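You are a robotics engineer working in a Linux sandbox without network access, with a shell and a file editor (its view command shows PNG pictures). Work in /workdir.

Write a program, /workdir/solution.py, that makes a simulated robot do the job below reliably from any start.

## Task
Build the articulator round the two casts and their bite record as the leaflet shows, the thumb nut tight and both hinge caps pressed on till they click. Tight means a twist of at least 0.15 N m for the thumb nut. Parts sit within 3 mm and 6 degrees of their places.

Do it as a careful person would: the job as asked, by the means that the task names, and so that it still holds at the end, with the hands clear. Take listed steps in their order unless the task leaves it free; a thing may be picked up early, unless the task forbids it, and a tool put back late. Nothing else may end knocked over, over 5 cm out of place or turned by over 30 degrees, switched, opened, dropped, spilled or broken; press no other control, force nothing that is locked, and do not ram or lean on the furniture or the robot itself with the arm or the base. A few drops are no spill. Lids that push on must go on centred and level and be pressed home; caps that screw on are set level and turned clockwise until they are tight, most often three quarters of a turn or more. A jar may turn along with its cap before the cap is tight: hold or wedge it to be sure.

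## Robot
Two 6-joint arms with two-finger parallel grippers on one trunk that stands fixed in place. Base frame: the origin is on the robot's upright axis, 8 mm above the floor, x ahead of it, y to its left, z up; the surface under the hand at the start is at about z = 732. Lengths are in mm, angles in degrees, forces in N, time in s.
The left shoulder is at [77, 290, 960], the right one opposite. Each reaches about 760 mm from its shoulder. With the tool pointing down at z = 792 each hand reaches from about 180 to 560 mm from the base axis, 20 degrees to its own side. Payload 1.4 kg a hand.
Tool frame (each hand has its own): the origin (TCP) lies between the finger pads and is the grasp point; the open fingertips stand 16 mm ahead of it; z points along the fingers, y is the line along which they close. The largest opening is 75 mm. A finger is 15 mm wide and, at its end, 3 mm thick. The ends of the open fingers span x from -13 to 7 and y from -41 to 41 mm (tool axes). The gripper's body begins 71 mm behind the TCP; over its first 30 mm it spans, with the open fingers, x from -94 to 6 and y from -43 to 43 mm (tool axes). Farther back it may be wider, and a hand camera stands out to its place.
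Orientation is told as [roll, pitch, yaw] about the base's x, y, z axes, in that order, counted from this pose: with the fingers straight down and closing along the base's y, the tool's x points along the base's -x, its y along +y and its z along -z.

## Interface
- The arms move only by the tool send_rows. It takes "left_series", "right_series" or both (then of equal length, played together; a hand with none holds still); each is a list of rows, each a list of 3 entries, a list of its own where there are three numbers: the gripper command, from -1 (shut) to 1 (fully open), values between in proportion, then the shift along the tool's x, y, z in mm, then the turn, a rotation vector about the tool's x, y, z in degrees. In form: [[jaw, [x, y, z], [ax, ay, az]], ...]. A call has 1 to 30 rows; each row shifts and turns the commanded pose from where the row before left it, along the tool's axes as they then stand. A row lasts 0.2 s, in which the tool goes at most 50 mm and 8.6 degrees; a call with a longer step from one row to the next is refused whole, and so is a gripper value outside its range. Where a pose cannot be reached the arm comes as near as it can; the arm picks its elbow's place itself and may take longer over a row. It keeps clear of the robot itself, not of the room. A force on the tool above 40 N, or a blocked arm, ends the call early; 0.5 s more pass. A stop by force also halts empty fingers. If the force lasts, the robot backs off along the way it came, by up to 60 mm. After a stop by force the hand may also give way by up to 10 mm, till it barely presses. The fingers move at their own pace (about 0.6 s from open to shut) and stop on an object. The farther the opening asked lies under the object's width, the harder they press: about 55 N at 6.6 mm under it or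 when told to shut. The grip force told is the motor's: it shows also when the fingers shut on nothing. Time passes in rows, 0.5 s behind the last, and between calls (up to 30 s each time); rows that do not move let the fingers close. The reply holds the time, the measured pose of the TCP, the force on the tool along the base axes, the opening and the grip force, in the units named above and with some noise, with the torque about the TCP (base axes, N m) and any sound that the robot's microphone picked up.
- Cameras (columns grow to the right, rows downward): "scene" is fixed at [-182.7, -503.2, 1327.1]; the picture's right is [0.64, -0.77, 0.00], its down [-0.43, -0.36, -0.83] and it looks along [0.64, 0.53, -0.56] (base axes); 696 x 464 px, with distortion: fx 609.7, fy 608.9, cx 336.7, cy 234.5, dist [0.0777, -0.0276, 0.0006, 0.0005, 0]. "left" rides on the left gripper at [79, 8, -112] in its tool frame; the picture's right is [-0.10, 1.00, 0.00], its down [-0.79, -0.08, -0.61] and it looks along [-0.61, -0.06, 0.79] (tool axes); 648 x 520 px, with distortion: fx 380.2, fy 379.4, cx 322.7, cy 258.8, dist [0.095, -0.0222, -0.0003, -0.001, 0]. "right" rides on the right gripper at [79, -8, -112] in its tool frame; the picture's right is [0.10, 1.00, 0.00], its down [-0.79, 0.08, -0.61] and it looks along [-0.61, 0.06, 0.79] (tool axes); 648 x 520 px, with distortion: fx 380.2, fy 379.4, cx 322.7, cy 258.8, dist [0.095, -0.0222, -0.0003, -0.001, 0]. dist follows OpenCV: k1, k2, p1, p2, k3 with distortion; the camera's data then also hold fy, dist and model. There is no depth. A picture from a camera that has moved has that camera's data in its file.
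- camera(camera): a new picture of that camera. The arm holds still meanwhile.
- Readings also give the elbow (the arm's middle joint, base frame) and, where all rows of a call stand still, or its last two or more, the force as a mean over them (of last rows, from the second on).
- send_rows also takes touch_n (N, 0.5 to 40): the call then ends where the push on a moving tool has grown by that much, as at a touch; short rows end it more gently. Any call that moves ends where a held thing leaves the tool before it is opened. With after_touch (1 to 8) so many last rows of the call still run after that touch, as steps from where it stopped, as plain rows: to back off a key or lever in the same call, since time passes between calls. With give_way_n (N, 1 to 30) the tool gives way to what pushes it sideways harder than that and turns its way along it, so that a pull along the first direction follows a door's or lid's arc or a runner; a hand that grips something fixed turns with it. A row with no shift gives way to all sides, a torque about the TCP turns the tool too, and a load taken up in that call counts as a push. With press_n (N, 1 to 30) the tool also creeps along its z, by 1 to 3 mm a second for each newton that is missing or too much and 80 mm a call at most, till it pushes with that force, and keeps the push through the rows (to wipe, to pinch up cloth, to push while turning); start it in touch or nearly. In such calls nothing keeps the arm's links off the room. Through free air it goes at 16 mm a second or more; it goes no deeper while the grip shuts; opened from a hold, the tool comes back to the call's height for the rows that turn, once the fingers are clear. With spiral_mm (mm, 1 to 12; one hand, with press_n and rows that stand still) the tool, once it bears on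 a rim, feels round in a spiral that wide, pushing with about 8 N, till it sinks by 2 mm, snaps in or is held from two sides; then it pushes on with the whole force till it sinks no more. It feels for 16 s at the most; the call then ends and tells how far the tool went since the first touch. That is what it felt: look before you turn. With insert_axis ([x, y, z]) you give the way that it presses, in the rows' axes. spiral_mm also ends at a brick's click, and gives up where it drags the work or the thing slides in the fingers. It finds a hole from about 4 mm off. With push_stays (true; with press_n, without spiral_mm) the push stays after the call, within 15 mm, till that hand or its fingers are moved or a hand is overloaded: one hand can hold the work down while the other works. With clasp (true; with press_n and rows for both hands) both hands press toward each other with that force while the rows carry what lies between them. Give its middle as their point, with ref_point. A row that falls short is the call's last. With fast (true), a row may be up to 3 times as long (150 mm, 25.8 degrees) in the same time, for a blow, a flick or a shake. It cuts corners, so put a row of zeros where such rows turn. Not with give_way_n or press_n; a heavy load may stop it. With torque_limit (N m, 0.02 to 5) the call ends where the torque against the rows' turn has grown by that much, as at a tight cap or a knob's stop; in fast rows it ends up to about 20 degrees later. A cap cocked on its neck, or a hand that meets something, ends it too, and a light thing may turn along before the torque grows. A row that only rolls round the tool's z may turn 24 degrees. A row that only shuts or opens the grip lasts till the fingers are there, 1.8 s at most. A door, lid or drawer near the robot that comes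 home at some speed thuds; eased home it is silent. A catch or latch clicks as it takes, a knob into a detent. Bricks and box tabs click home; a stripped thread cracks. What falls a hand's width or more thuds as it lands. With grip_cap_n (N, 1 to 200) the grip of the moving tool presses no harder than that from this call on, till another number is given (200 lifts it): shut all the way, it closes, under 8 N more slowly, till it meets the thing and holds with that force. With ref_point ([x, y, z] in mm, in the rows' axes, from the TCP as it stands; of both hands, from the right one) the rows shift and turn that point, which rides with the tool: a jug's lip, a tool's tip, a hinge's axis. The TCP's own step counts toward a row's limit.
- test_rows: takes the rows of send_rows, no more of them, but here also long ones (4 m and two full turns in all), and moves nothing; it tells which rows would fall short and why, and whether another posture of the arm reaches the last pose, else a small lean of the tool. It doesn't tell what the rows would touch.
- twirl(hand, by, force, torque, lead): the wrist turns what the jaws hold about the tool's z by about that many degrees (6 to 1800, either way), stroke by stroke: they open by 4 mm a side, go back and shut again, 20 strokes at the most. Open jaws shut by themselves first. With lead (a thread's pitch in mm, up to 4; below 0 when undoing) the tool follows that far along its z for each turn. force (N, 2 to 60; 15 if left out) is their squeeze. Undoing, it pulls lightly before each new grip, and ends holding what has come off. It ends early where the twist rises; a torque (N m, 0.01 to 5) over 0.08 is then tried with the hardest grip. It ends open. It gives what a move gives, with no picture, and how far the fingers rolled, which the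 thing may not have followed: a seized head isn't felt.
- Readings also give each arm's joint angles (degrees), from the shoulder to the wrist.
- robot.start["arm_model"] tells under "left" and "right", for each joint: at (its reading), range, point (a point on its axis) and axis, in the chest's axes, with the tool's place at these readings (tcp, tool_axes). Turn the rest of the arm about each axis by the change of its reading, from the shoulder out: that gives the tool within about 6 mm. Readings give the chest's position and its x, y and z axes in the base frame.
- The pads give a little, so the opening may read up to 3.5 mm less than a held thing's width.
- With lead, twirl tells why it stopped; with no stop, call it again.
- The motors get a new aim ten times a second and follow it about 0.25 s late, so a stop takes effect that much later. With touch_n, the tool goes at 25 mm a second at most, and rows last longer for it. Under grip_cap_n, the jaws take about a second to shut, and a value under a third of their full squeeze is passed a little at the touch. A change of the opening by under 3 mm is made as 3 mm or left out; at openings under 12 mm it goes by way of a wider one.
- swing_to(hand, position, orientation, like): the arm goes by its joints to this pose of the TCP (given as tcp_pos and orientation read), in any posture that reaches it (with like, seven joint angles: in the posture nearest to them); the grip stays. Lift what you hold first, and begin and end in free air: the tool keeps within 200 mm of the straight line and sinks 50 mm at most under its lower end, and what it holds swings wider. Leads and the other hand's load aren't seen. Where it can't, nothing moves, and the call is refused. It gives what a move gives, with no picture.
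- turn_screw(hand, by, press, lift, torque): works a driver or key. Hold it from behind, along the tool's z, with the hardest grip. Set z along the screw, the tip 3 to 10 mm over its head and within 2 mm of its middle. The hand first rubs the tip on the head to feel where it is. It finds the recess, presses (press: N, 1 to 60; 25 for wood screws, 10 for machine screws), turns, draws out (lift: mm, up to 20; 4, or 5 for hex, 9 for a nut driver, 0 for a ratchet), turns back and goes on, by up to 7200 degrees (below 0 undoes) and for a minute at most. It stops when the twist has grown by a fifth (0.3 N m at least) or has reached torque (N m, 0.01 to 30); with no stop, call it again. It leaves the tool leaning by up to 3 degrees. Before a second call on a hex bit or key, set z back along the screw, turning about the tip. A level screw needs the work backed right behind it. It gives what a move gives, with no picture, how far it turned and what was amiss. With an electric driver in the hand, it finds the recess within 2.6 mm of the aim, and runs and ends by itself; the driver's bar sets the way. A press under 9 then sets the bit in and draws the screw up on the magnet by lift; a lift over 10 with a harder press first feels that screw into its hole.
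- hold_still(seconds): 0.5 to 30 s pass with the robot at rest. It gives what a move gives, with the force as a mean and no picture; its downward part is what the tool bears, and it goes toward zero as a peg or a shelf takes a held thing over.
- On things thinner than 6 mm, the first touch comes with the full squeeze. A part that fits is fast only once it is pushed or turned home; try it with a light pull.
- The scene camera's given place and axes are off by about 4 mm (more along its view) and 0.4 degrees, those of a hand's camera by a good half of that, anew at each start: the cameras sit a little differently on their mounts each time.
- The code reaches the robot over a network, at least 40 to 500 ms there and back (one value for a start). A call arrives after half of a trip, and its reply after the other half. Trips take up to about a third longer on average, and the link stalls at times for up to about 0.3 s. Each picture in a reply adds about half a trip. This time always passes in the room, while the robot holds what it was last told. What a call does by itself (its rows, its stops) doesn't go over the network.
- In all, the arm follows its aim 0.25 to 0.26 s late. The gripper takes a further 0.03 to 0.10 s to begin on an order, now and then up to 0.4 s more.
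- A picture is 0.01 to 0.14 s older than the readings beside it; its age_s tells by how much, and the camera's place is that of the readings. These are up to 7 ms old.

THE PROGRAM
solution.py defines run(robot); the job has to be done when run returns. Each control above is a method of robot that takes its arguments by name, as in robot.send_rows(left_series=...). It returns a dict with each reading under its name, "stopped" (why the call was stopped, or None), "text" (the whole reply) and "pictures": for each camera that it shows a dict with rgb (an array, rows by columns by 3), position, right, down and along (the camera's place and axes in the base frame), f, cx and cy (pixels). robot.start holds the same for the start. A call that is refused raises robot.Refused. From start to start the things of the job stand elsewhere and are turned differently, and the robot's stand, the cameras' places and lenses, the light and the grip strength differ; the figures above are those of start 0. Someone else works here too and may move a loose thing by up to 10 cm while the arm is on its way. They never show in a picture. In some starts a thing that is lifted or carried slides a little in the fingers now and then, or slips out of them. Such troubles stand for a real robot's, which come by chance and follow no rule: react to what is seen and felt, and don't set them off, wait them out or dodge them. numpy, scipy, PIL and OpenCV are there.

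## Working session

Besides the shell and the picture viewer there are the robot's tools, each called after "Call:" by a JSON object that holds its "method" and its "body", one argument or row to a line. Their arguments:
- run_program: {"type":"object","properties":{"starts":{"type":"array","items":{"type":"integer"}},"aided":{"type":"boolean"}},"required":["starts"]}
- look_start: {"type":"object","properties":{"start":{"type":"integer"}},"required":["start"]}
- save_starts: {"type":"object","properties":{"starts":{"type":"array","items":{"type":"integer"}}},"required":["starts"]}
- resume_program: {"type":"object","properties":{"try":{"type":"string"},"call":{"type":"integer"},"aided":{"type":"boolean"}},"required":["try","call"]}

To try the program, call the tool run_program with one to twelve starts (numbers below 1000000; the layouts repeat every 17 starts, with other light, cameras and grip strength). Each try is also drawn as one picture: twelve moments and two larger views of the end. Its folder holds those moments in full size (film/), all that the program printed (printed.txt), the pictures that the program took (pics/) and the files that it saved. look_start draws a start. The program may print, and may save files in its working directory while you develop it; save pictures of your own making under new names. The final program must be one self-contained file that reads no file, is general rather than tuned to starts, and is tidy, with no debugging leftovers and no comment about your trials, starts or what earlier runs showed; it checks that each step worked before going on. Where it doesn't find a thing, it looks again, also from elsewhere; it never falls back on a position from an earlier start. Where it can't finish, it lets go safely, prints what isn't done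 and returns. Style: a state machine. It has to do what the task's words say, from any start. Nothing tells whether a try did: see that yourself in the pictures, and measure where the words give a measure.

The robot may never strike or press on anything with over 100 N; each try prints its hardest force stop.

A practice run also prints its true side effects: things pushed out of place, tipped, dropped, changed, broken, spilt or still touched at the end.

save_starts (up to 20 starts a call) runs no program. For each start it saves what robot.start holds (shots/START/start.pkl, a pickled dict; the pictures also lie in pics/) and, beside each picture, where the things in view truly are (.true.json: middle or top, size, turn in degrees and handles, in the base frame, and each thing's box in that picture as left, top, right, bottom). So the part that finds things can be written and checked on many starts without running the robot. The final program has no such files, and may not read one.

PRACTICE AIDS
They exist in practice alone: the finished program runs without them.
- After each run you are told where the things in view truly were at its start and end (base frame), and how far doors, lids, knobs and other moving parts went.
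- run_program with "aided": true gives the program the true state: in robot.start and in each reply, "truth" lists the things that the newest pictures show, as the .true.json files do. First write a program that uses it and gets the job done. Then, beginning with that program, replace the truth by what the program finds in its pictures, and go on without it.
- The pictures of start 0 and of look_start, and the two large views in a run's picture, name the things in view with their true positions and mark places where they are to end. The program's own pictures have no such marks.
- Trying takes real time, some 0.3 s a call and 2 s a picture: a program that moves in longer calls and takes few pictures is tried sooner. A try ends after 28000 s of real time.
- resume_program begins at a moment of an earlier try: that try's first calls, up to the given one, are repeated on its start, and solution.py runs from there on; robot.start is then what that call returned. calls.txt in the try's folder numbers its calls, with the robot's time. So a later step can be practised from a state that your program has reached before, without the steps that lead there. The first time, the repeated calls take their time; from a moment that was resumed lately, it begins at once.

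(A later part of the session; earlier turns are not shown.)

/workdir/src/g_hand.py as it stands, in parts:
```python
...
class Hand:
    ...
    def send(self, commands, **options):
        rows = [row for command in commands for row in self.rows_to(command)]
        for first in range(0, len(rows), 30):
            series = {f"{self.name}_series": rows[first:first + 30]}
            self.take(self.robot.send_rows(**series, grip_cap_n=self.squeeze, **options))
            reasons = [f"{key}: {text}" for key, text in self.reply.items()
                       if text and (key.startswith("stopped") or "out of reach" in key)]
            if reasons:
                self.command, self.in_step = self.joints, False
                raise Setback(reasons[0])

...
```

```bash
cd /workdir && cat src/a_geometry.py src/b_shape.py src/e_kinematics.py src/f_belief.py
```

```text
import collections
import functools
import itertools
from dataclasses import dataclass, replace

import cv2
import numpy as np
from scipy.spatial import ConvexHull
from scipy.spatial.distance import cdist
from scipy.spatial.transform import Rotation

# ---------------------------------------------------------------------------
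# Poses are 4 x 4 matrices in mm; angles are in degrees, twists in mm and rad
# ---------------------------------------------------------------------------

UP = np.array([0.0, 0.0, 1.0])
DOWNWARD = np.diag([-1.0, 1.0, -1.0])


def rot(axis, degrees):
    c, s = np.cos(np.radians(degrees)), np.sin(np.radians(degrees))
    if axis == "x":
        return np.array([[1, 0, 0], [0, c, -s], [0, s, c]])
    if axis == "y":
        return np.array([[c, 0, s], [0, 1, 0], [-s, 0, c]])
    return np.array([[c, -s, 0], [s, c, 0], [0, 0, 1]])


def pose(position=(0, 0, 0), rotation=None):
    out = np.eye(4)
    out[:3, 3] = position
    if rotation is not None:
        out[:3, :3] = rotation
    return out


def upright(x, y, z, yaw=0.0):
    return pose((x, y, z), rot("z", yaw))


def inverse(a):
    return pose(-a[:3, :3].T @ a[:3, 3], a[:3, :3].T)


def apply(a, points):
    return np.asarray(points, float) @ a[:3, :3].T + a[:3, 3]


def shifted(a, shift):
    return pose(a[:3, 3] + shift, a[:3, :3])


def from_twist(twist):
    return pose(twist[:3], cv2.Rodrigues(np.asarray(twist[3:], float))[0])


def to_twist(a):
    r = a[:3, :3]
    axis = np.array([r[2, 1] - r[1, 2], r[0, 2] - r[2, 0], r[1, 0] - r[0, 1]]) / 2
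    sine, cosine = np.linalg.norm(axis), (np.trace(r) - 1) / 2
    if cosine < -0.9:
        return np.r_[a[:3, 3], Rotation.from_matrix(r).as_rotvec()]
    return np.concatenate([a[:3, 3], axis * (np.arctan2(sine, cosine) / max(sine, 1e-12))])


def skew(v):
    return np.array([[0, -v[2], v[1]], [v[2], 0, -v[0]], [-v[1], v[0], 0]])


def adjoint(a):
    """Carries a twist from the frame a into the frame that a is given in."""
    out = np.zeros((6, 6))
    out[:3, :3] = out[3:, 3:] = a[:3, :3]
    out[:3, 3:] = skew(a[:3, 3]) @ a[:3, :3]
    return out


def spread(mm, degrees):
    """Covariance of a twist from its standard deviations."""
    return np.diag(np.r_[np.ones(3) * mm, np.radians(np.ones(3) * degrees)] ** 2)


def yaw_of(a):
    return np.degrees(np.arctan2(a[1, 0] - a[0, 1], a[0, 0] + a[1, 1]))


def tilt_of(a):
    return np.degrees(np.arccos(np.clip(a[2, 2], -1, 1)))


def wrap(degrees, period=360.0):
    return (degrees + period / 2) % period - period / 2


def norm(v):
    return np.linalg.norm(v, axis=-1)


def unit(v):
    return v / np.maximum(np.linalg.norm(v, axis=-1, keepdims=True), 1e-9)


# ---------------------------------------------------------------------------
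# Shapes: unions of convex solids, with the edges that a camera can see
# ---------------------------------------------------------------------------

def rectangle(x0, x1, half_y, y=0.0):
    return np.array([[x0, y - half_y], [x1, y - half_y], [x1, y + half_y], [x0, y + half_y]], float)


def circle(radius, x=0.0, y=0.0, n=32):
    angles = np.arange(n) * 2 * np.pi / n
    return np.c_[x + radius * np.cos(angles), y + radius * np.sin(angles)]


def mirrored(half):
    """An outline from its left half, given from the rear to the front."""
    return np.array(list(half) + [(x, -y) for x, y in reversed(half) if y], float)


def halfspaces(points):
    return np.unique(ConvexHull(points).equations.round(5), axis=0)


def hidden(solids, eye, points, slack=0.4):
    """Which points have one of the convex solids between them and the eye."""
    out = np.zeros(len(points), bool)
    rays = points - eye
    for planes in solids:
        start = planes[:, :3] @ eye + planes[:, 3] + slack
        rate = rays @ planes[:, :3].T
        rate[np.abs(rate) < 1e-9] = 1e-9
        t = -start / rate
        enter = np.where(rate < 0, t, 0).max(1)
        out |= enter < np.where(rate > 0, t, 1).min(1).clip(None, 1)
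    return out


class Shape:
    def __init__(self, spacing=2.0, colour=None):
        self.spacing, self.colour = spacing, colour
        self.solids, self.corners = [], []
        self.samples = np.zeros((0, 16))

    def edge(self, a, b, n1, n2, radius, crease, weight, sunk=0.0):
        """Samples of an edge between two faces, rounded off by the radius, perhaps sunk into a solid."""
        length = norm(b - a)
        count = max(1, int(round((length - 2) / self.spacing)))
        margin = min(1.0 / length, 0.5)
        along = margin + (1 - 2 * margin) * (np.arange(count) + 0.5) / count
        core = a + along[:, None] * (b - a) - radius * (n1 + n2) / (1 + n1 @ n2)
        weight *= min(1.0, length / count / self.spacing)
        rest = np.r_[(b - a) / length, n1, n2, radius, crease * weight, weight, sunk]
        self.samples = np.vstack([self.samples, np.c_[core, np.tile(rest, (count, 1))]])

    def solid(self, points):
        self.solids.append(halfspaces(points))
        self.corners.append(np.asarray(points, float))
        return self

    def prism(self, outline, z0, z1, radius=0.0, top=1.0, side=1.0, foot=1.0, crease=0.3, at=np.eye(4)):
        """An upright prism; top, side and foot are the weights of those edges."""
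        n, axes = len(outline), at[:3, :3]
        low, high = (apply(at, np.c_[outline, np.full(n, z)]) for z in (z0, z1))
        normals = np.cross(unit(np.roll(low, -1, 0) - low), axes[:, 2])
        for i in range(n):
            j = (i + 1) % n
            if top:
                self.edge(high[i], high[j], axes[:, 2], normals[i], radius, crease, top)
            if foot:
                self.edge(low[i], low[j], -axes[:, 2], normals[i], radius, crease, foot)
            if side:
                sharp = normals[i - 1] @ normals[i] < 0.9
                self.edge(low[i], high[i], normals[i - 1], normals[i], radius * sharp, crease * sharp, side)
        return self.solid(np.vstack([low, high]))

    def hole(self, outline, z, weight=0.5, sunk=0.0):
        rim = np.c_[outline, np.full(len(outline), z - sunk)]
        for a, b in zip(rim, np.roll(rim, -1, 0)):
            self.edge(a, b, UP, np.cross(UP, unit(b - a)), 0.0, 1.0, weight, sunk)
        return self

    def contour(self, points, outward, toward, weight=1.0):
        """A line that is an outline for any eye lying roughly in the direction toward."""
            side = unit(np.cross(b - a, toward))
            side *= np.sign(side @ outward)
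            front = unit(np.cross(side, b - a))
            self.edge(a, b, unit(front + 0.1 * side), unit(0.1 * side - front), 0.0, 0.0, weight)
        return self

    def box(self):
        corners = np.vstack(self.corners)
        return np.array([corners.min(0), corners.max(0)])

    @property
    def middle(self):
        return self.box.mean(0)

    def radius(self):
        return norm(np.vstack(self.corners) - self.middle).max()

    def skin(self):
        """Some points all over the shape."""
        points = np.vstack(self.corners + [self.samples[:, :3]])
        return points[np.unique(np.round(points / 8), axis=0, return_index=True)[1]]

    def seen_from(self, eye):
        """Points, outward directions and weights of the edges seen from the eye."""
        s = self.samples
        to_eye = unit(eye - s[:, :3])
        facing1, facing2 = (s[:, 6:9] * to_eye).sum(1), (s[:, 9:12] * to_eye).sum(1)
        contour = facing1 * facing2 < 0
        weight = np.where(contour, s[:, 14], s[:, 13] * (np.minimum(facing1, facing2) > 0.2))
        keep = weight > 0
        s, to_eye, contour, weight = s[keep], to_eye[keep], contour[keep], weight[keep]
        middle = unit(s[:, 6:9] + s[:, 9:12])
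        across = unit(np.cross(s[:, 3:6], to_eye))
        across *= np.where((across * middle).sum(1) < 0, -1, 1)[:, None]
        points = s[:, :3] + s[:, 12:13] * np.where(contour[:, None], across, middle)
        lifted = points + (0.3 + 0.5 * s[:, 12:13]) * middle + 1.5 * to_eye + s[:, 15:] * UP
        keep = ~hidden(self.solids, eye, lifted, 0.05)
        return points[keep], s[keep, 3:6], across[keep], weight[keep], contour[keep]


# ---------------------------------------------------------------------------
# The arms' kinematics
# ---------------------------------------------------------------------------

SIDE = {"left": 1, "right": -1}
SHOULDER = np.array([60.0, 300.0, 960.0])
SHOULDER_OFFSET, UPPER_ARM, FOREARM, ELBOW_OFFSET, WRIST = 20.0, 264.0, 245.0, 60.0, 74.0
TOOL = np.array([44.0, 0.0, 166.3])
JOINT_LOW = np.array([-140, -20, 24, -84, 8, -114])
JOINT_HIGH = np.array([160, 112, 150, 84, 172, 114])


def chain(hand, joints):
    """A point on each joint's axis, the axes, and the tool's pose."""
    side = SIDE[hand]
    turned = rot("z", -side * joints[0])
    upper, fore, wrist = (turned @ rot("y", angle) for angle in np.cumsum(joints[1:4]))
    tool = wrist @ rot("x", -side * (joints[4] - 90)) @ rot("z", -side * joints[5])
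    points = np.cumsum([SHOULDER * [1, side, 1], SHOULDER_OFFSET * turned[:, 0], UPPER_ARM * upper[:, 2],
                        fore @ [-ELBOW_OFFSET, 0, FOREARM], WRIST * wrist[:, 2], np.zeros(3)], 0)
    axes = np.array([-side * UP, *[turned[:, 1]] * 3, -side * wrist[:, 0], -side * tool[:, 2]])
    return points, axes, pose(points[5] + tool @ TOOL, tool)


def forward(hand, joints):
    return chain(hand, joints)[2]


def backward(hand, tool):
    """The joint angles for a pose of the tool; out of reach, the elbow comes out past its limit."""
    side = SIDE[hand]
    x, y, z = tool[:3, 3] - tool[:3, :3] @ TOOL - SHOULDER * [1, side, 1]
    heading = np.arctan2(y, x)
    local = rot("z", -np.degrees(heading)) @ tool[:3, :3]
    pitch = np.arctan2(local[0, 2], local[2, 2]) % (2 * np.pi)
    out, up = np.hypot(x, y) - SHOULDER_OFFSET - WRIST * np.sin(pitch), z - WRIST * np.cos(pitch)
    fore = np.hypot(FOREARM, ELBOW_OFFSET)
    bend = np.arccos(min(1.0, max(-1.0, (out ** 2 + up ** 2 - UPPER_ARM ** 2 - fore ** 2) / (2 * UPPER_ARM * fore))))
    shoulder = np.arctan2(out, up) - np.arctan2(fore * np.sin(bend), UPPER_ARM + fore * np.cos(bend))
    elbow = bend + np.arctan2(ELBOW_OFFSET, FOREARM)
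    return np.degrees([-side * heading, shoulder, elbow, pitch - shoulder - elbow,
                       np.pi / 2 + side * np.arcsin(min(1.0, max(-1.0, local[1, 2]))),
                       -side * np.arctan2(local[1, 0], local[1, 1])])


def leeway(joints):
    return min((joints - JOINT_LOW).min(), (JOINT_HIGH - joints).min())


def levers(joints):
    """How much of the arm's own weight bends each joint, roughly from -1 to 1."""
    upper, fore, wrist = np.radians(np.cumsum(joints[1:4]))
    beyond_elbow = FOREARM * np.sin(fore) - ELBOW_OFFSET * np.cos(fore) + WRIST * np.sin(wrist)
    return np.array([0, (1.3 * UPPER_ARM * np.sin(upper) + beyond_elbow) / 500, beyond_elbow / 250, np.sin(wrist),
                     np.cos(np.radians(joints[4])) * np.cos(wrist), 0])


def joint_torques(hand, joints, force, point):
    """N m at each joint for the tool to exert a force at a point."""
    points, axes, _ = chain(hand, joints)
    return (np.cross(point - points, force) * axes).sum(1) / 1000


# ---------------------------------------------------------------------------
# What is known: one Kalman filter over the arms' errors and all poses
# ---------------------------------------------------------------------------

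class Belief:
    def __init__(self):
        self.slots, self.doubt = {}, np.zeros((0, 0))

    def loosen(self, node, doubt, keep=0.0):
        """Forgets what is known of a node but for the share keep, and adds the doubt."""
        if node not in self.slots:
            self.slots[node] = slice(len(self.doubt), len(self.doubt) + len(doubt))
            self.doubt = np.pad(self.doubt, (0, len(doubt)))
        slot = self.slots[node]
        self.doubt[slot] *= keep
        self.doubt[:, slot] *= keep
        self.doubt[slot, slot] += doubt

    def relation(self, observer, node):
        """The node's pose in the observer's axes, and its slopes with respect to all errors."""
        slopes = np.zeros((6, len(self.doubt)))
        for sign, end in ((1, node), (-1, observer)):
            for link, slope in end.slopes():
                slopes[:, self.slots[link]] += sign * slope
        placed = node.placed
        return inverse(observer.placed) @ placed, adjoint(inverse(placed)) @ slopes

    def expect(self, observer, node):
        at, slopes = self.relation(observer, node)
        return at, slopes @ self.doubt @ slopes.T

    def learn(self, observer, node, at, information, pull=0.0, floor=0.0):
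        total = np.zeros(len(self.doubt))
        for _ in range(2):
            expected, slopes = self.relation(observer, node)
            shared = self.doubt @ slopes.T
            gain = shared @ np.linalg.inv(np.eye(6) + information @ (slopes @ shared + floor))
            step = gain @ (information @ (to_twist(inverse(expected) @ at) + slopes @ total) + pull) - total
            for link, slot in self.slots.items():
                link.correct(step[slot])
            total += step
        self.doubt -= gain @ information @ shared.T
        self.doubt = (self.doubt + self.doubt.T) / 2


class Node:
    """A pose that rides on a parent's pose."""

    def __init__(self, belief, parent, rest, doubt):
        self.belief = belief
        self.attach(parent, rest, doubt)

    def attach(self, parent, rest, doubt):
        self.parent, self.rest = parent, rest
        self.belief.loosen(self, doubt)

    @property
    def placed(self):
        return self.parent.placed @ self.rest if self.parent else self.rest

    def slopes(self):
        return [(self, adjoint(self.placed))] + (self.parent.slopes() if self.parent else [])

    def correct(self, step):
        self.rest = self.rest @ from_twist(step)


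class Errors:
    def __init__(self, belief, values, deviations):
        self.values = np.array(values, float)
        belief.loosen(self, np.diag(np.square(deviations)))

    def correct(self, step):
        self.values += step


JOINT_OFFSET = (0.6, 0.6, 0.8, 2.5, 2.5, 3.0)
JOINT_SAG = np.array([0, 0.2, 0, 0.3, 0, 0])
JOINT_PLAY = np.array([0.12, 0.05, 0.02, 0.03, 0.08, 0.05])
JOINT_WOBBLE = np.array([0.07, 0.08, 0.1, 0.15, 0.15, 0.2])


class Linkage:
    """Where an arm's tool truly is, from the motors' readings."""

    def __init__(self, belief, hand, joints):
        self.belief, self.hand, self.joints, self.play = belief, hand, joints, np.zeros(6)
        self.base = Errors(belief, np.zeros(3), np.full(3, 8.0))
        self.offset = Errors(belief, np.zeros(6), JOINT_OFFSET)
        self.sag = Errors(belief, JOINT_SAG, np.full(6, 0.3))
        self.wobble = Errors(belief, np.zeros(6), JOINT_WOBBLE)

    def follow(self, joints):
        step = joints - self.joints
        self.joints, self.play = joints, np.clip(self.play - step, -JOINT_PLAY, JOINT_PLAY)
        keep = 0.97 * np.exp(-np.abs(step).sum() / 40)
        self.wobble.values *= keep
        self.belief.loosen(self.wobble, np.diag(JOINT_WOBBLE ** 2) * (1 - keep ** 2), keep)

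    def error(self, joints):
        return self.offset.values + self.sag.values * levers(joints) + self.wobble.values + self.play

    def tool_at(self, joints):
        return shifted(forward(self.hand, joints + self.error(joints)), self.base.values)

    def joints_for(self, tool):
        joints = backward(self.hand, shifted(tool, -self.base.values))
        return joints - self.error(joints - self.offset.values)

    @property
    def placed(self):
        return self.tool_at(self.joints)

    def twists(self, joints):
        """The tool's twist in the base's axes for a degree of each joint."""
        points, axes, _ = chain(self.hand, joints + self.error(joints))
        return np.radians(np.c_[np.cross(points + self.base.values, axes), axes].T)

    def slopes(self):
        twists = self.twists(self.joints)
        return [(self.base, np.eye(6, 3)), (self.offset, twists), (self.wobble, twists),
                (self.sag, twists * levers(self.joints))]
```

```bash
cd /workdir && cat src/d_view.py dev/wrapper.py
```

```text
# ---------------------------------------------------------------------------
# Pictures, and fitting a shape's edges to them
# ---------------------------------------------------------------------------

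HUES = {"blue": (220, 16, 0.45, 1), "yellow": (42, 12, 0.33, 0.66), "purple": (288, 24, 0.33, 1),
        "green": (122, 38, 0.15, 0.5), "red": (3, 12, 0.5, 1), "brass": (40, 12, 0.62, 1), "wood": (29, 8, 0.38, 0.7)}
VIVID = (2.2 * np.eye(3) - 1.2 / 3).astype(np.float32)
EDGE_VARIANCE = 4.0
SEARCH_PAD = 100


def ramp(values, zero, one):
    return np.clip((values - zero) / (one - zero), 0, 1)


def padded(image, value):
    return cv2.copyMakeBorder(image, *[SEARCH_PAD] * 4, cv2.BORDER_CONSTANT, value=value)


def edge_maps(image):
    """How clearly an edge runs through each pixel, for eight directions."""
    smooth = cv2.GaussianBlur(cv2.transform(image, VIVID), (0, 0), 0.8)
    total = np.ones((1, 3))
    dx, dy = (cv2.Sobel(smooth, cv2.CV_32F, *d) for d in ((1, 0), (0, 1)))
    xx, xy, yy = (cv2.transform(product, total) for product in (dx * dx, dx * dy, dy * dy))
    strength = xx + yy + 3 * (16 + 0.027 * cv2.transform(smooth, total)) ** 2
    cosine, sine, maps = (xx - yy) / strength, 2 * xy / strength, []
    for angle in np.arange(8) * np.pi / 4:
        aligned = np.maximum(cv2.addWeighted(cosine, np.cos(angle), sine, np.sin(angle), 0), 0)
        maps.append(padded(cv2.blur(cv2.dilate(aligned * aligned * aligned, np.ones((3, 3))), (3, 3)), 0.2))
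    return maps


def direction_bins(normals):
    return np.round(np.arctan2(normals[:, 1], normals[:, 0]) / np.pi * 8).astype(int) % 8


class View:
    """One picture. All points are in the camera's own axes."""

    def __init__(self, picture):
        self.rgb = np.ascontiguousarray(picture["rgb"])
        self.height, self.width = self.rgb.shape[:2]
        self.focal = np.array([picture["f"], picture.get("fy", picture["f"])])
        self.centre = np.array([picture["cx"], picture["cy"]])
        self.dist = np.array(picture.get("dist", np.zeros(5)), float)
        axes = np.column_stack([picture[k] for k in ("right", "down", "along")])
        self.told = pose(picture["position"], Rotation.from_matrix(axes).as_matrix())
        self.image = cv2.GaussianBlur(self.rgb.astype(np.float32), (0, 0), 0.6)
        self.colours = {}

    def tones(self):
        """Hue, saturation and brightness, with the bench as the neutral colour of brightness 1."""
        pixels = self.image[::6, ::6].reshape(-1, 3)
        plain = pixels[(pixels.min(1) > 0.75 * pixels.max(1)) & (pixels[:, 1] > 0.6 * np.percentile(pixels, 85))]
        bench = np.median(plain if len(plain) > 50 else pixels, 0) + 1
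        return cv2.split(cv2.cvtColor(cv2.GaussianBlur(self.image, (0, 0), 0.6) / bench, cv2.COLOR_RGB2HSV))

    def colour(self, name):
        """How well each pixel matches a colour, from 0 to 1."""
        if name not in self.colours:
            hue, saturation, brightness = self.tones
            if name == "black":
                match = ramp(brightness, 0.6, 0.4) * ramp(saturation * brightness, 0.16, 0.08)
            elif name == "white":
                match = ramp(brightness, 1.0, 1.3) * ramp(saturation, 0.35, 0.25)
            else:
                middle, width, least, most = HUES[name]
                match = (ramp(np.abs(wrap(hue - middle)), 1.5 * width, 0.7 * width) * ramp(brightness, 0.15, 0.3)
                         * ramp(saturation, 0.6 * least, least) * ramp(saturation, most + 0.12, most))
            self.colours[name] = match.astype(np.float32)
        return self.colours[name]

    def edges(self):
        return edge_maps(self.image)

    def project(self, points):
        x, y = (points[..., i] / np.maximum(points[..., 2], 1.0) for i in (0, 1))
        k1, k2, p1, p2 = self.dist[:4]
        r2 = np.minimum(x * x + y * y, 2.0)
        gain = 1 + k1 * r2 + k2 * r2 * r2
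        return np.stack([x * gain + 2 * p1 * x * y + p2 * (r2 + 2 * x * x),
                         y * gain + p1 * (r2 + 2 * y * y) + 2 * p2 * x * y], -1) * self.focal + self.centre

    def rays(self, pixels):
        flat = ((np.asarray(pixels, float) - self.centre) / self.focal).reshape(-1, 1, 2)
        flat = cv2.undistortPoints(flat, np.eye(3), self.dist).reshape(-1, 2)
        return unit(np.c_[flat, np.ones(len(flat))])

    def inside(self, pixels, margin=4):
        return ((pixels > margin) & (pixels < np.array([self.width, self.height]) - 1 - margin)).all(-1)

    def sample(self, pixels, image=None):
        image = self.image if image is None else image
        return cv2.remap(image, pixels.astype(np.float32), None, cv2.INTER_LINEAR, borderMode=cv2.BORDER_REPLICATE)


class Outline:
    """The edges of a shape as they should show in a view, and the steps of colour found across them."""

    def __init__(self, view, shape, at, screens=(), reach=6):
        points, tangents, outward, weight, contour = shape.seen_from(inverse(at)[:3, 3])
        placed = apply(at, points)
        self.whole = weight[contour].sum()
        keep = view.inside(view.project(placed)) & (placed[:, 2] > 20)
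        beside = placed + 0.008 * placed[:, 2:] * (outward @ at[:3, :3].T)
        tested = np.vstack([placed - 1.5 * unit(placed), beside - 3.5 * unit(beside)])
        keep &= ~hidden(screens, np.zeros(3), tested).reshape(2, -1).any(0)
        self.view, self.points, self.weight, self.contour = view, points[keep], weight[keep], contour[keep]
        self.pixels = view.project(placed[keep])
        along = view.project(apply(at, self.points + 0.5 * tangents[keep])) - self.pixels
        self.normals = unit(along)[:, ::-1] * [1, -1]
        out = view.project(apply(at, self.points + 0.5 * outward[keep])) - self.pixels
        self.normals *= np.where((self.normals * out).sum(1) < 0, -1, 1)[:, None]
        self.length = norm(along) * 2 * shape.spacing
        if reach and len(self.points) > 8:
            self.find_steps(unit(along), reach, shape.colour)

    def find_steps(self, along, reach, colour):
        offsets = np.arange(-reach - 2, reach + 2.01, 0.5)
        line = self.pixels[:, None] + offsets[:, None] * self.normals[:, None]
        profile = sum(self.view.sample(line + k * along[:, None]) for k in (-1.5, 0, 1.5)) / 3
        step = norm((profile[:, 4:] - profile[:, :-4]) @ VIVID)
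        before, here, after = step[:, :-2], step[:, 1:-1], step[:, 2:]
        peak = (here >= before) & (here > after)
        where = offsets[3:-3] + 0.25 * (after - before) / np.maximum(2 * here - before - after, 1e-6)
        contrast = here / (5.0 + 0.02 * profile[:, 3:-3].mean(2))
        strength = np.where(peak, np.clip(contrast - 0.8, 0, None), 0)
        if colour:
            match = self.view.sample(line, self.view.colour(colour))
            change = np.abs(match[:, 6:] - match[:, :-6])
            strength[self.contour] *= (0.1 + 1.5 * change).clip(0, 1)[self.contour]
        best = np.argsort(-strength, 1)[:, :4]
        self.strength = np.take_along_axis(strength, best, 1)
        self.steps = np.where(self.strength > 0, np.take_along_axis(where, best, 1), 99.0)

    def misses(self, at, scale):
        """For each sample the distance in pixels to its likeliest step, and how clear that step is."""
        moved = ((self.view.project(apply(at, self.points)) - self.pixels) * self.normals).sum(1)
        miss = self.steps - moved[:, None]
        best = np.argmax(np.sqrt(self.strength) / (1 + (miss / (1.0 + scale)) ** 2) ** 2, 1)[:, None]
        strength = np.take_along_axis(self.strength, best, 1)[:, 0]
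        return np.take_along_axis(miss, best, 1)[:, 0], strength ** 2 / (strength ** 2 + 1.0)

    def slopes(self, at):
        """Pixels that each sample moves along its normal per unit twist of the shape."""
        placed = apply(at, self.points)
        here = self.view.project(placed)
        slope = np.stack([((self.view.project(placed + 0.1 * at[:3, i]) - here) * self.normals).sum(1) / 0.1
                          for i in range(3)], 1)
        return np.c_[slope, np.cross(self.points, slope)]

    def variants(self, at, doubt):
        """The pixels that the doubt spans, and poses within it that change the outline's form, not just its place."""
        root = np.linalg.cholesky(doubt)
        slopes = self.slopes(at) @ root
        warps = slopes - self.normals @ np.linalg.lstsq(self.normals, slopes, rcond=None)[0]
        _, sizes, modes = np.linalg.svd(warps / np.sqrt(len(warps)), full_matrices=False)
        counts = np.minimum(1.3 * sizes[:3], (4, 2, 1)).astype(int)
        steps = np.array(list(itertools.product(*(np.arange(-n, n + 1) * 2 / size for n, size in zip(counts, sizes)))))
        return np.percentile(norm(slopes), 85), [at @ from_twist(root @ (step @ modes[:3])) for step in steps[norm(steps) < 2.7]]


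class Fit:
    """A shape's pose in a view, from a guess and that guess's covariance (a twist in the shape's axes)."""

    def __init__(self, view, shape, guess, doubt, screens=(), reach=6, start=None):
        self.at = guess if start is None else start
        self.score = self.seen = self.support = self.merit = 0.0
        self.information, self.pull = np.zeros((6, 6)), np.zeros(6)
        prior = np.linalg.inv(doubt)
        scale = reach / 2
        while True:
            self.outline = outline = Outline(view, shape, self.at, screens, max(3, round(2 * scale)))
            if len(outline.points) <= 8:
                return
            slopes = outline.slopes(self.at)
            last = scale < 0.8
            for _ in range(5):
                miss, clear = outline.misses(self.at, scale)
                weight = outline.weight * clear * np.minimum(outline.length, 6) / EDGE_VARIANCE
                weight = weight / (1 + (miss / (1.5 * scale)) ** 2) ** 2
                self.information, pull = slopes.T @ (weight[:, None] * slopes), slopes.T @ (weight * miss)
                trust = min(1.0, 1.0 / scale ** 2)
                step = np.linalg.solve(trust * self.information + prior,
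                                       trust * pull - prior @ to_twist(inverse(guess) @ self.at))
                self.at = self.at @ from_twist(step)
                self.pull = pull - self.information @ step
                scale = max(0.7, scale * 0.85)
            if last:
                break
        miss, clear = outline.misses(self.at, scale)
        share = outline.weight * outline.contour
        self.seen = share.sum() / outline.whole
        self.support = (share * clear * (np.abs(miss) < 1.3)).sum()
        self.score = self.support / max(share.sum(), 1e-6)
        stray = to_twist(inverse(guess) @ self.at)
        self.merit = np.average(clear / (1 + (miss / 1.3) ** 4), weights=outline.weight) - 0.002 * min(stray @ prior @ stray, 50)


def screens_of(shape, at):
    """A shape's solids in the axes that its pose is given in."""
    back = inverse(at)
    return [planes @ back for planes in shape.solids]


def search(view, shape, guesses, screens=(), reach=24, colour=None, keep=1):
    """Slides each guess over the picture; gives the best (score, pose) by edges and by colour."""
    maps, pad, found = view.edges, SEARCH_PAD, []
    if colour is not None:
        colour = padded(view.colour(colour), 0.3)
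    shifts = np.arange(-reach, reach + 1, 2)
    penalty = 0.05 * (shifts[:, None] ** 2 + shifts ** 2) / reach ** 2

    def window(image, pixel):
        x, y = pixel
        return image[y - reach:y + reach + 1:2, x - reach:x + reach + 1:2]

    for guess in guesses:
        outline = Outline(view, shape, guess, screens, None)
        chosen = np.flatnonzero(outline.contour)
        if len(chosen) < 10:
            continue
        chosen = chosen[::max(1, len(chosen) // 90)]
        pixels, normals, weight = outline.pixels[chosen] + pad, outline.normals[chosen], outline.weight[chosen]
        bins = direction_bins(normals)
        score = sum(w * window(maps[b], p) for w, b, p in zip(weight, bins, np.round(pixels).astype(int)))
        if colour is not None:
            inner, outer = (np.round(pixels + k * normals).astype(int) for k in (-3, 3))
            score = 0.5 * score + sum(w * (0.5 * window(colour, a) - 0.25 * window(colour, b))
                                      for w, a, b in zip(weight, inner, outer))
        score = score / weight.sum() - penalty
        row, column = np.unravel_index(np.argmax(score), score.shape)
        middle = pixels.mean(0) - pad
        before, after = view.rays([middle, middle + [shifts[column], shifts[row]]])
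        found.append((float(score[row, column]), from_twist(np.r_[0, 0, 0, np.cross(before, after)]) @ guess))
    return sorted(found, key=lambda item: -item[0])[:keep]


# ---- development wrapper: logging only ----
import pickle, time, traceback, io, os
np.set_printoptions(suppress=True, linewidth=220, precision=2)
RESUME = None
_log = []
_T0 = time.process_time()
def log(*a):
    _log.append(' '.join(('%.2f' % x if isinstance(x, float) else str(x)) for x in a))
def tw(a):
    return to_twist(a) * [1, 1, 1, 57.3, 57.3, 57.3]
class Spy:
    def __init__(s, robot):
        s.r = robot; s.start = robot.start; s.Refused = robot.Refused; s.n = 0; s.pics = 0; s.calls = []; s.truth = {}; s.clock = 0; s.last = robot.start
    def __getattr__(s, name):
        f = getattr(s.r, name)
        def g(**k):
            try: rep = f(**k)
            except s.Refused as e:
                log('   REFUSED', name, e); raise
            s.n += 1; s.pics += name == 'camera'
            s.calls.append((name, k, {a: b for a, b in rep.items() if a != 'pictures'}))
            if name == 'camera': s.truth = rep.get('truth', [])
            if 'clock' in rep: s.clock = rep['clock']; s.last = rep
            odd = {a: b for a, b in rep.items() if b and not a.startswith(('left_', 'right_', 'chest', 'left joints', 'right joints')) and a not in ('text', 'truth', 'pictures', 'clock')}
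            if odd: log('   #%d' % s.n, name, odd)
            return rep
        return g
_study = Sight.study; _fit = Sight.fit; _learn = Sight.learn; _track = Sight.track
def study(s):
    s.fits = {}; s.learned = {}; t = time.process_time()
    before = {x: (x.found, s.belief.expect(s.camera, x)[0]) for x in s.world.things if x.parent}
    out = _study(s)
    spy = s.world.robot
    im = (255 * (s.view.rgb[..., ::-1] / 255.) ** .8).astype(np.uint8); im = cv2.resize(im, None, fx=1.5, fy=1.5, interpolation=cv2.INTER_CUBIC)
    words = []
    for x, f in {**s.fits, **s.learned}.items():
        if f.seen < 0.2: continue
        words.append('%s%s %d/%d' % ('' if x in out else '!', ('+' if x in out and not before.get(x, [0])[0] else '') + x.name[0] + x.name.split()[-1][:3], f.score * 100, f.seen * 100))
        o = f.outline; miss, clear = o.misses(f.at, .7)
        for p, m, c in zip(s.view.project(apply(f.at, o.points)), miss, clear):
            q = (p + .5) * 1.5 - .5
            cv2.circle(im, (int(q[0] * 16), int(q[1] * 16)), 9, ((0, 255, 0) if x in out else (0, 255, 255)) if abs(m) < 1 and c > .3 else (0, 0, 255), -1, cv2.LINE_AA, 4)
    cv2.imwrite('v%04d.jpg' % spy.n, im[::-1, ::-1], [cv2.IMWRITE_JPEG_QUALITY, 88])
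    log('  look #%d p%d %s %.1fs' % (spy.n, spy.pics, s.hand.name[0], time.process_time() - t), ', '.join(words))
    for x in (s.world.frame, JOB.part):
        if x in out and x in before: log('      surprise', x.name, tw(inverse(before[x][1]) @ s.belief.expect(s.camera, x)[0]))
    if JOB.part and JOB.part.kind is NUT and not JOB.held and JOB.part.parent is s.world.frame: log('      NUT', *[tw(inverse(s.world.frame.placed @ x.seat) @ x.placed).round(1) for x in (JOB.part, s.world.named['arm'], s.world.named['upper cast'], s.world.named['bite record'])])
    if JOB.held: log('      to target', tw(inverse(JOB.target) @ JOB.part.placed))
    return out
def fit(s, thing, *a):
    f = _fit(s, thing, *a)
    if not a: s.fits[thing] = f
    return f
def learn(s, thing, f):
    s.learned[thing] = f; return _learn(s, thing, f)
Sight.study, Sight.fit, Sight.learn = study, fit, learn
_creep = Hand.creep; _follow = Hand.follow; _jaws = Hand.set_jaws
D6 = np.array([1, 1, 1, 57.3, 57.3, 57.3])
def creep(s, goal, point, push=0.0, free=True, **k):
    a = s.missing(goal, point) * D6; q = s.joints; _creep(s, goal, point, push, free, **k)
    log('    creep #%d' % s.robot.n, a.round(1), '->', (s.missing(goal, point) * D6).round(1), 'dq', (s.joints - q).round(2), 'F', s.reading('ft_force'), *(['push %.1f h %.2f' % (push, JOB.height)] if JOB.held and not free else []))
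def follow(s, path, *a, **k):
    _follow(s, path, *a, **k)
    if len(path) > 2: log('    follow #%d' % s.robot.n, s.name[0], len(path), s.tool.placed[:3, 3].round(0), 'q', s.joints.round(0), 'err', s.joints - path[-1], 'load', s.load, 'fr', s.friction)
_send = Hand.send
def send(s, c, **k):
    import sys
    who = sys._getframe(2).f_code.co_name; a = s.tool.placed; _send(s, c, **k)
    if who in ('tighten', 'press'): log('    %s #%d' % (who, s.robot.n), 'moved', (-s.missing(a, PAD) * D6).round(1), 'lag6 %.2f' % (s.command - s.joints - s.load)[5], 'F', s.reading('ft_force'), 'T', s.reading('torque'), s.gap)
Hand.send = send
def jaws(s, *a, **k):
    _jaws(s, *a, **k); log('    jaws #%d' % s.robot.n, a, s.gap, s.reading('grip_force'), 'F', s.reading('ft_force'))
Hand.creep, Hand.follow, Hand.set_jaws = creep, follow, jaws
_CONST = lambda: {k: v for k, v in globals().items() if isinstance(v, (Kind, type)) and getattr(v, '__module__', None) == Kind.__module__}
class _P(pickle.Pickler):
    def persistent_id(s, o):
        if isinstance(o, Spy): return 'robot'
        if not hasattr(s, 'ids'):
            s.ids = {id(v): k for k, v in _CONST().items()}; s.ids.update({id(v.shape): k + '.shape' for k, v in _CONST().items() if isinstance(v, Kind)})
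        return s.ids.get(id(o))
class _U(pickle.Unpickler):
    def persistent_load(s, k): return s.spy if k == 'robot' else eval(k)
def snapshot(job, name):
    for h in job.world.hands: h.reply = {k: v for k, v in h.reply.items() if k != 'pictures'}
    with open('s%04d_%s.pkl' % (job.robot.n, name), 'wb') as f: _P(f, 1).dump(job)
def _state(name):
    f = getattr(Job, name)
    @functools.wraps(f)
    def g(s):
        log('%s %s #%d t=%.0f cpu=%.0f' % (name.upper(), s.part.name if s.part else '', s.robot.n, s.robot.clock, time.process_time() - _T0))
        if name in SNAP: snapshot(s, name)
        try: out = f(s)
        except Exception as e:
            log('  SETBACK', repr(e)); raise
        finally: open('log.txt', 'w').write('\n'.join(_log) + '\n')
        if name == 'plan' and s.move: log('   ', s.move.hand.name, s.move.grip, 'tilt %.0f cost %.1f' % (np.degrees(np.arcsin(-s.move.pick[2, 0])), s.move.cost), 'stopover' if s.move.stopover else '')
        if name == 'verify': log('    seat error', tw(inverse(s.world.frame.placed @ s.part.seat) @ s.part.placed))
        if name in ('survey', 'finish'):
            for x in s.world.things: log('   ', x.name, x.found, x.done, x.middle.round(1), '%.1f %.1f' % (wrap(yaw_of(x.placed) - 90), tilt_of(x.placed)))
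            if name == 'finish':
                for x in s.world.parts: log('    MISFIT', x.name, tw(inverse(s.world.place_of(x)) @ x.placed).round(1))
            log('    bench', s.world.bench.placed[2, 3])
        return out
    setattr(Job, name, g)
SNAP = ('choose', 'lift', 'insert', 'tighten', 'recover', 'inspect')
STATES = 'prepare survey search choose plan approach grip lift carry insert true_up release verify reach_nut grip_nut straighten_cast run_down tighten open_nut centre_arm press recover inspect finish'.split()
def run(robot):
    global JOB
    for n in STATES:
        if hasattr(Job, n): _state(n)
    spy = Spy(robot); pickle.dump({k: v for k, v in robot.start.items() if k != 'pictures'}, open('start.pkl', 'wb'))
    try:
        if RESUME:
            u = _U(open(RESUME, 'rb')); u.spy = spy; JOB = u.load()
            n, name = os.path.basename(RESUME)[1:-4].split('_', 1); spy.n = int(n)
            JOB.prepare = getattr(JOB, name)
        else: JOB = Job(spy)
        JOB.run()
    except Exception: log(traceback.format_exc()); print(traceback.format_exc()[-700:])
    open('log.txt', 'w').write('\n'.join(_log) + '\n'); pickle.dump(spy.calls, open('calls.pkl', 'wb'))
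    print('calls %d pics %d clock %.0f cpu %.0f' % (spy.n, spy.pics, spy.clock, time.process_time() - _T0))
```

```bash
cd /workdir && cat dev/truth.py dev/nut.py dev/ed.py && python3 dev/truth.py end runs/021_start* && python3 dev/nut.py runs/021_start7 runs/021_start8 runs/021_start10
```

```text
"""python3 dev/truth.py run [from [to]] : true poses of parts on the frame (frame axes, minus nominal), printed when they change; 'end' = last only"""
import pickle,sys,numpy as np
NOM={'incisal table':(-62.5,0,7),'mounting plate':(9,0,6),'yellow lower cast':(8.5,0,29),'bite record':(7,0,50),'green upper cast':(8.5,0,82),'fork post':(66,55,51),'articulator arm':(-1,0,94),'thumb nut':(9,0,107),'hinge cap':(66,55,109),'incisal pin':(-62.5,0,69)}
def states(run):
    calls=pickle.load(open(f'/workdir/runs/{run}/calls.pkl','rb'));fr=None;st={}
    first=int(open(f'/workdir/runs/{run}/log.txt').readline().split('#')[1].split()[0])
    for i,(n,k,r) in enumerate(calls):
        if n!='camera' or 'truth' not in r: continue
        for t in r['truth']:
            if t['name']=='articulator frame': fr=t
        if not fr: continue
        a=np.radians(fr['yaw']+90);R=np.array([[np.cos(a),np.sin(a),0],[-np.sin(a),np.cos(a),0],[0,0,1]])
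        for t in r['truth']:
            if t['name'] not in NOM: continue
            p=R@(np.array(t['centre'])-fr['centre']);nom=np.array(NOM[t['name']],float);name=t['name'].split()[-1][:3] if 'cast' not in t['name'] else t['name'].split()[1][:3]
            if nom[1]: name=('L' if p[1]>0 else 'R')+name;nom[1]*=np.sign(p[1])
            per=180 if name[-3:] in('pos','pla') else 360
            if np.linalg.norm(p-nom)<14: st[name]=(*np.round(p-nom).astype(int).tolist(),0 if name[-3:] in('tab','nut','cap','pin') else int((t['yaw']-fr['yaw']+per/2)%per-per/2),int(t['tilt']))
        st['frame']=(*[int(v) for v in fr['centre']],int(fr['yaw']),0)
        yield first+i+1,dict(st)
fmt=lambda k,v:'%s %d,%d,%d%s%s'%(k,*v[:3],' y%d'%v[3] if v[3] else '',' t%d'%v[4] if v[4] else '')
if __name__=='__main__':
    if sys.argv[1]=='end':
        for run in sys.argv[2:]:
            run=run.rstrip('/').split('/')[-1];n,st=list(states(run))[-1];print(run,' | '.join(fmt(k,v) for k,v in st.items() if k!='frame'))
    else:
        a,b=(list(map(int,sys.argv[2:]))+[9999])[:2] if len(sys.argv)>2 else (0,9999);old={}
        for n,st in states(sys.argv[1]):
            if not a<=n<=b: continue
            ch=[fmt(k,v) for k,v in st.items() if old.get(k)!=v];old=st
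            if ch: print(n,' | '.join(ch))
"""python3 dev/nut.py runs... : per stroke the cast's estimated yaw (rel frame / rel arm) at each look, and the twist readings at the end"""
import sys,re,numpy as np
for run in sys.argv[1:]:
    out=[];tz=[]
    for l in open(run+'/log.txt'):
        w=l.split()
        if not w: continue
        if w[0] in('GRIP_NUT','RUN_DOWN','TIGHTEN','CENTRE_ARM','SLACKEN'):
            if tz and max(tz)>.17: out.append('T'+','.join('%d'%(t*100) for t in tz[-9:]))
            tz=[];out.append({'GRIP_NUT':'|','RUN_DOWN':'run','TIGHTEN':'step','CENTRE_ARM':'centre','SLACKEN':'slack'}[w[0]])
        if w[0]=='tighten': tz.append(float(re.findall(r'\[(.*?)\]',l)[-1].split()[2]))
        if w[0]=='NUT' and out:
            if tz and max(tz)>.17: out.append('T'+','.join('%d'%(t*100) for t in tz[-9:]));tz=[]
            v=[np.array(x.split(),float) for x in re.findall(r'\[(.*?)\]',l)];out.append(('h%.1f '%v[0][2] if out[-1]=='|' else '')+'%.0f/%.0f'%(v[2][5],v[1][5]))
        if w[0]=='SETBACK' and out: out.append('SETBACK')
        if l.startswith('PLAN left cap'): break
    print(run[5:],' '.join(out))
def sub(p,a,b):
    p='/workdir/'+(p if '/' in p else 'src/'+p);s=open(p).read();assert s.count(a)==1,(p,a,s.count(a));open(p,'w').write(s.replace(a,b))
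def between(p,a,b,new):
    """replaces from a up to (not including) b; b None = end of file"""
    p='/workdir/'+(p if '/' in p else 'src/'+p);s=open(p).read();assert s.count(a)==1,(p,a,s.count(a));i=s.index(a);j=s.index(b,i+1) if b else len(s)
    open(p,'w').write(s[:i]+new+s[j:])
021_start10 tab 0,-1,0 | pla 0,0,0 y-1 | low 0,0,0 y-2 | rec 0,1,0 y-1 | upp 0,1,0 y-2 | Rpos 1,0,0 y1 | Lpos 0,1,0 y1 | arm 0,1,0 | nut 0,1,0 | Lcap 0,1,0 | Rcap 0,0,0 | pin 0,1,-1 t1
021_start11 tab 0,0,0 | pla 0,1,0 | low -1,1,0 y-1 | rec -1,1,0 y-1 | upp 1,0,0 y-2 | Lpos 0,1,0 | Rpos 1,0,0 | arm 0,0,0 | nut 1,0,0 | Lcap 0,1,0 | Rcap 1,0,0 | pin 1,-1,-1
021_start6 tab 0,-1,0 | pla 0,0,0 y-2 | low 0,0,0 y-3 | rec 0,0,0 y-5 | upp 0,-1,0 y-6 | Lpos 0,-1,0 | Rpos 0,-1,0 | arm 0,-2,0 | nut 0,-1,0 | Lcap 0,-1,1 | Rcap 0,-1,0
021_start7 tab 0,0,0 | pla 0,0,0 y-2 | low 1,0,0 y-3 | rec -1,0,0 y-3 | upp 0,-2,0 y-1 | Lpos -1,0,0 t2 | Rpos 1,-1,1 t2 | arm 0,-3,0 y3 | nut 1,-2,0 | Lcap -3,0,0 t2 | Rcap 3,0,0 t2 | pin 1,-4,-1 t4
021_start8 tab 0,1,0 | pla 0,1,0 y-1 | low 0,1,-1 y-2 | rec -1,0,0 y-2 | upp 1,-1,-1 y-2 | Rpos 2,1,0 t2 | Lpos -1,1,0 t1 | arm 1,-3,0 y3 | nut 0,-1,0 | Lcap -2,1,-1 t1 | Rcap 4,1,-1 t2 | pin 2,-4,-1 t4
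021_start9 tab 0,-1,0 | pla 0,0,0 y-1 | low -1,0,-1 y-2 | rec -2,-1,0 y-3 | upp 0,-1,-1 y-4 | Rpos 1,0,0 t1 | Lpos -1,-1,0 t1 | arm 0,-2,0 y2 | nut 0,-1,0 | Lcap -2,-1,-1 t1 | Rcap 1,0,-1 t1 | pin 1,-4,-1 t2
021_start7 | h5.8 0/0 0/0 run | h5.2 -1/0 -1/0 0/1 run | h4.7 -1/1 -1/1 -0/1 run | h4.1 -2/0 -2/0 -3/0 -0/1 run | h3.7 -1/0 -1/0 0/2 run | h3.1 -1/0 -1/0 0/1 run | h2.5 -0/1 -1/0 1/1 run | h1.9 -0/1 -1/1 0/1 step | h1.4 -3/0 -3/0 -3/1 -1/1 step | h1.1 -5/0 -5/0 -3/1 -0/1 step | h0.5 -5/0 -5/0 -4/1 -3/1 step T3,12,16,23,25,28,35,33,42 centre -8/1 -2/3 -1/3 -1/4 -1/4 -0/4 -2/2
021_start8 | h5.9 -0/0 -0/0 run | h5.3 -2/-0 -2/-1 -0/1 run | h4.7 -2/-0 -2/-0 0/1 run | h4.4 -1/-0 -2/-0 -1/1 0/1 run | h4.0 -1/-0 -1/-0 -0/0 run | h3.6 -1/-0 -1/-0 0/1 run | h3.3 -1/0 -2/0 -1/1 -0/1 run | h2.9 -1/0 -1/0 -0/1 run | h2.5 -1/0 -1/0 -0/1 run | h2.3 -1/0 -1/0 -1/1 0/0 step | h2.2 -2/-0 -3/-0 -1/1 -1/1 step | h1.4 -2/0 -3/0 -3/-0 -0/1 step | h1.2 -4/0 -5/0 -2/1 -1/1 step | h0.3 -3/1 -4/1 -2/1 -2/1 step | h0.4 -5/0 -5/0 -4/1 -4/1 step | h-0.1 -6/0 -6/0 -5/1 -4/2 step T6,5,17,18,22,25,28,38,38 centre -8/-3 -2/3 -3/2
021_start10 | h6.1 -0/-0 -0/-0 run | h5.8 -2/-1 -2/-0 1/1 run | h5.1 0/0 -0/0 run | h4.7 -2/-0 -2/-1 -1/0 -1/0 run | h3.9 -2/-0 -2/-0 -1/1 -1/0 run | h3.4 -2/-1 -2/-1 -1/-0 1/0 run | h2.7 -0/-0 -0/-0 run | h2.2 -2/-0 -2/-0 -1/1 -0/1 step | h1.9 -3/-0 -3/-0 1/1 step | h1.0 -2/0 -3/0 -2/1 -1/1 step | h0.3 -3/0 -4/0 -2/0 0/1 step T5,4,8,11,22,26,32,37,35 centre -5/-3 -2/1 -2/0
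```

```bash
cd /workdir && ls runs/021_start8 | grep -v '^v' | tr '\n' ' '; grep -E '^[A-Z]' runs/021_start8/log.txt | awk '{print}' | grep -E 'CHOOSE|REACH_NUT|CENTRE|FINISH|INSPECT|SURVEY' 
```

```text
calls.pkl calls.txt film film.png log.txt pics printed.txt s0035_choose.pkl s0045_lift.pkl s0051_insert.pkl s0067_choose.pkl s0078_lift.pkl s0084_insert.pkl s0097_choose.pkl s0109_lift.pkl s0115_insert.pkl s0134_choose.pkl s0146_lift.pkl s0152_insert.pkl s0166_choose.pkl s0177_lift.pkl s0183_insert.pkl s0199_choose.pkl s0210_lift.pkl s0216_insert.pkl s0237_choose.pkl s0248_lift.pkl s0254_insert.pkl s0273_choose.pkl s0283_lift.pkl s0289_insert.pkl s0307_choose.pkl s0319_lift.pkl s0325_insert.pkl s0345_choose.pkl s0355_lift.pkl s0361_insert.pkl s0382_recover.pkl s0386_choose.pkl s0398_lift.pkl s0402_insert.pkl s0415_choose.pkl s0526_tighten.pkl s0558_tighten.pkl s0589_tighten.pkl s0621_tighten.pkl s0653_tighten.pkl s0687_tighten.pkl s0719_tighten.pkl s0749_choose.pkl s0758_lift.pkl s0764_insert.pkl s0779_choose.pkl s0796_choose.pkl s0810_lift.pkl s0816_insert.pkl s0831_choose.pkl s0845_choose.pkl s0855_lift.pkl s0861_insert.pkl s0898_recover.pkl s0902_choose.pkl s0913_lift.pkl s0917_insert.pkl s0953_choose.pkl s0953_inspect.pkl s0986_choose.pkl s0986_inspect.pkl s1022_choose.pkl s1022_inspect.pkl solution.py start.pkl SURVEY  #12 t=17 cpu=0
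CHOOSE  #35 t=59 cpu=7
CHOOSE incisal table #67 t=116 cpu=10
CHOOSE mounting plate #97 t=169 cpu=13
CHOOSE lower cast #134 t=233 cpu=16
CHOOSE bite record #166 t=298 cpu=18
CHOOSE upper cast #199 t=361 cpu=23
CHOOSE left post #237 t=438 cpu=28
CHOOSE left post #273 t=516 cpu=32
CHOOSE right post #307 t=583 cpu=35
CHOOSE arm #345 t=658 cpu=44
CHOOSE thumb nut #386 t=737 cpu=52
CHOOSE thumb nut #415 t=792 cpu=58
REACH_NUT thumb nut #415 t=792 cpu=58
CENTRE_ARM thumb nut #742 t=1347 cpu=128
CHOOSE thumb nut #749 t=1356 cpu=131
CHOOSE left cap #779 t=1418 cpu=135
CHOOSE left cap #796 t=1443 cpu=136
CHOOSE right cap #831 t=1512 cpu=140
CHOOSE right cap #845 t=1533 cpu=142
CHOOSE incisal pin #902 t=1638 cpu=147
CHOOSE incisal pin #953 t=1736 cpu=154
INSPECT  #953 t=1736 cpu=154
REACH_NUT thumb nut #964 t=1764 cpu=157
CENTRE_ARM thumb nut #973 t=1788 cpu=159
CHOOSE thumb nut #986 t=1806 cpu=166
INSPECT  #986 t=1806 cpu=166
REACH_NUT thumb nut #998 t=1835 cpu=169
CENTRE_ARM thumb nut #1007 t=1859 cpu=172
CHOOSE thumb nut #1022 t=1882 cpu=180
INSPECT  #1022 t=1882 cpu=180
FINISH thumb nut #1034 t=1910 cpu=183
```

```bash
cd /workdir && for r in runs/021_start*; do echo $r; grep -E "heard|SETBACK|^PRESS|^RELEASE .* cap|^INSERT .* cap" $r/log.txt | cut -c1-110 | tr '\n' ';' | sed 's/cpu=[0-9]*//g; s/send_rows//g; s/  */ /g' | cut -c1-1500; echo; done
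```

```text
runs/021_start10
 SETBACK Setback('it does not sit right'); SETBACK Setback('it is no longer there');INSERT left cap #764 t=1379 ;RELEASE left cap #776 t=1397 ;PRESS left cap #779 t=1401 ; #791 {'heard': 'snap'};INSERT right cap #817 t=1470 ;RELEASE right cap #831 t=1492 ;PRESS right cap #834 t=1497 ; #846 {'heard': 'snap'};

runs/021_start11
 SETBACK Setback('it does not sit right');INSERT left cap #706 t=1258 ;RELEASE left cap #715 t=1271 ;INSERT left cap #735 t=1313 ;RELEASE left cap #748 t=1334 ;PRESS left cap #751 t=1339 ; #764 {'heard': 'snap'};INSERT right cap #785 t=1398 ;RELEASE right cap #800 t=1422 ;PRESS right cap #803 t=1427 ; #817 {'heard': 'snap'};

runs/021_start6
 SETBACK Setback('it is no longer there'); SETBACK Setback('it does not sit right');INSERT left cap #760 t=1455 ;RELEASE left cap #784 t=1497 ;PRESS left cap #787 t=1502 ; #799 {'heard': 'snap'};INSERT right cap #822 t=1571 ; #833 {'heard': 'snap'};RELEASE right cap #840 t=1603 ;PRESS right cap #843 t=1608 ; SETBACK Setback('it did not click');PRESS right cap #865 t=1642 ; SETBACK Setback('it did not click'); #898 {'heard': 'pop'};INSERT right cap #901 t=1706 ; #926 {'heard': 'pop'};RELEASE right cap #931 t=1760 ; #932 {'heard': 'snap'}; SETBACK Setback('it does not sit right');INSERT right cap #954 t=1803 ;RELEASE right cap #969 t=1829 ;PRESS right cap #972 t=1835 ; SETBACK Setback('it did not click');INSERT right cap #1012 t=1902 ;RELEASE right cap #1040 t=1951 ;PRESS right cap #1043 t=1956 ; SETBACK Setback('it did not click');PRESS right cap #1071 t=2001 ; SETBACK Setback('it did not click');INSERT right cap #1112 t=2075 ;RELEASE right cap #1132 t=2110 ;PRESS right cap #1135 t=2116 ; SETBACK Setback('it did not click');PRESS right cap #1161 t=2156 ; SETBACK Setback('it did not click');INSERT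 right cap #1197 t=2220 ;RELEASE right cap #1213 t=2249 ;PRESS right cap #1216 t=2254 ; SETBACK Setback('it did not click');

runs/021_start7
 SETBACK Setback('stopped: stopped in row 7 (left hand): the held thing left the tool; the commanded pose is ;INSERT left cap #691 t=1425 ;RELEASE left cap #708 t=1457 ; SETBACK Setback('it does not sit right');INSERT left cap #729 t=1504 ;RELEASE left cap #740 t=1525 ;PRESS left cap #743 t=1531 ; #755 {'heard': 'snap'};INSERT right cap #777 t=1607 ;RELEASE right cap #791 t=1633 ;PRESS right cap #794 t=1639 ; #804 {'heard': 'snap'};

runs/021_start8
 SETBACK Setback('it does not sit right');INSERT left cap #764 t=1394 ;RELEASE left cap #776 t=1412 ;PRESS left cap #779 t=1418 ; #792 {'heard': 'snap'};INSERT right cap #816 t=1487 ;RELEASE right cap #828 t=1506 ;PRESS right cap #831 t=1512 ; #841 {'heard': 'snap'}; SETBACK Setback('it does not sit right');

runs/021_start9
INSERT left cap #661 t=1379 ;RELEASE left cap #674 t=1403 ;PRESS left cap #677 t=1408 ; #690 {'heard': 'snap'};INSERT right cap #710 t=1477 ;RELEASE right cap #727 t=1509 ;PRESS right cap #730 t=1514 ; #741 {'heard': 'snap'};
```

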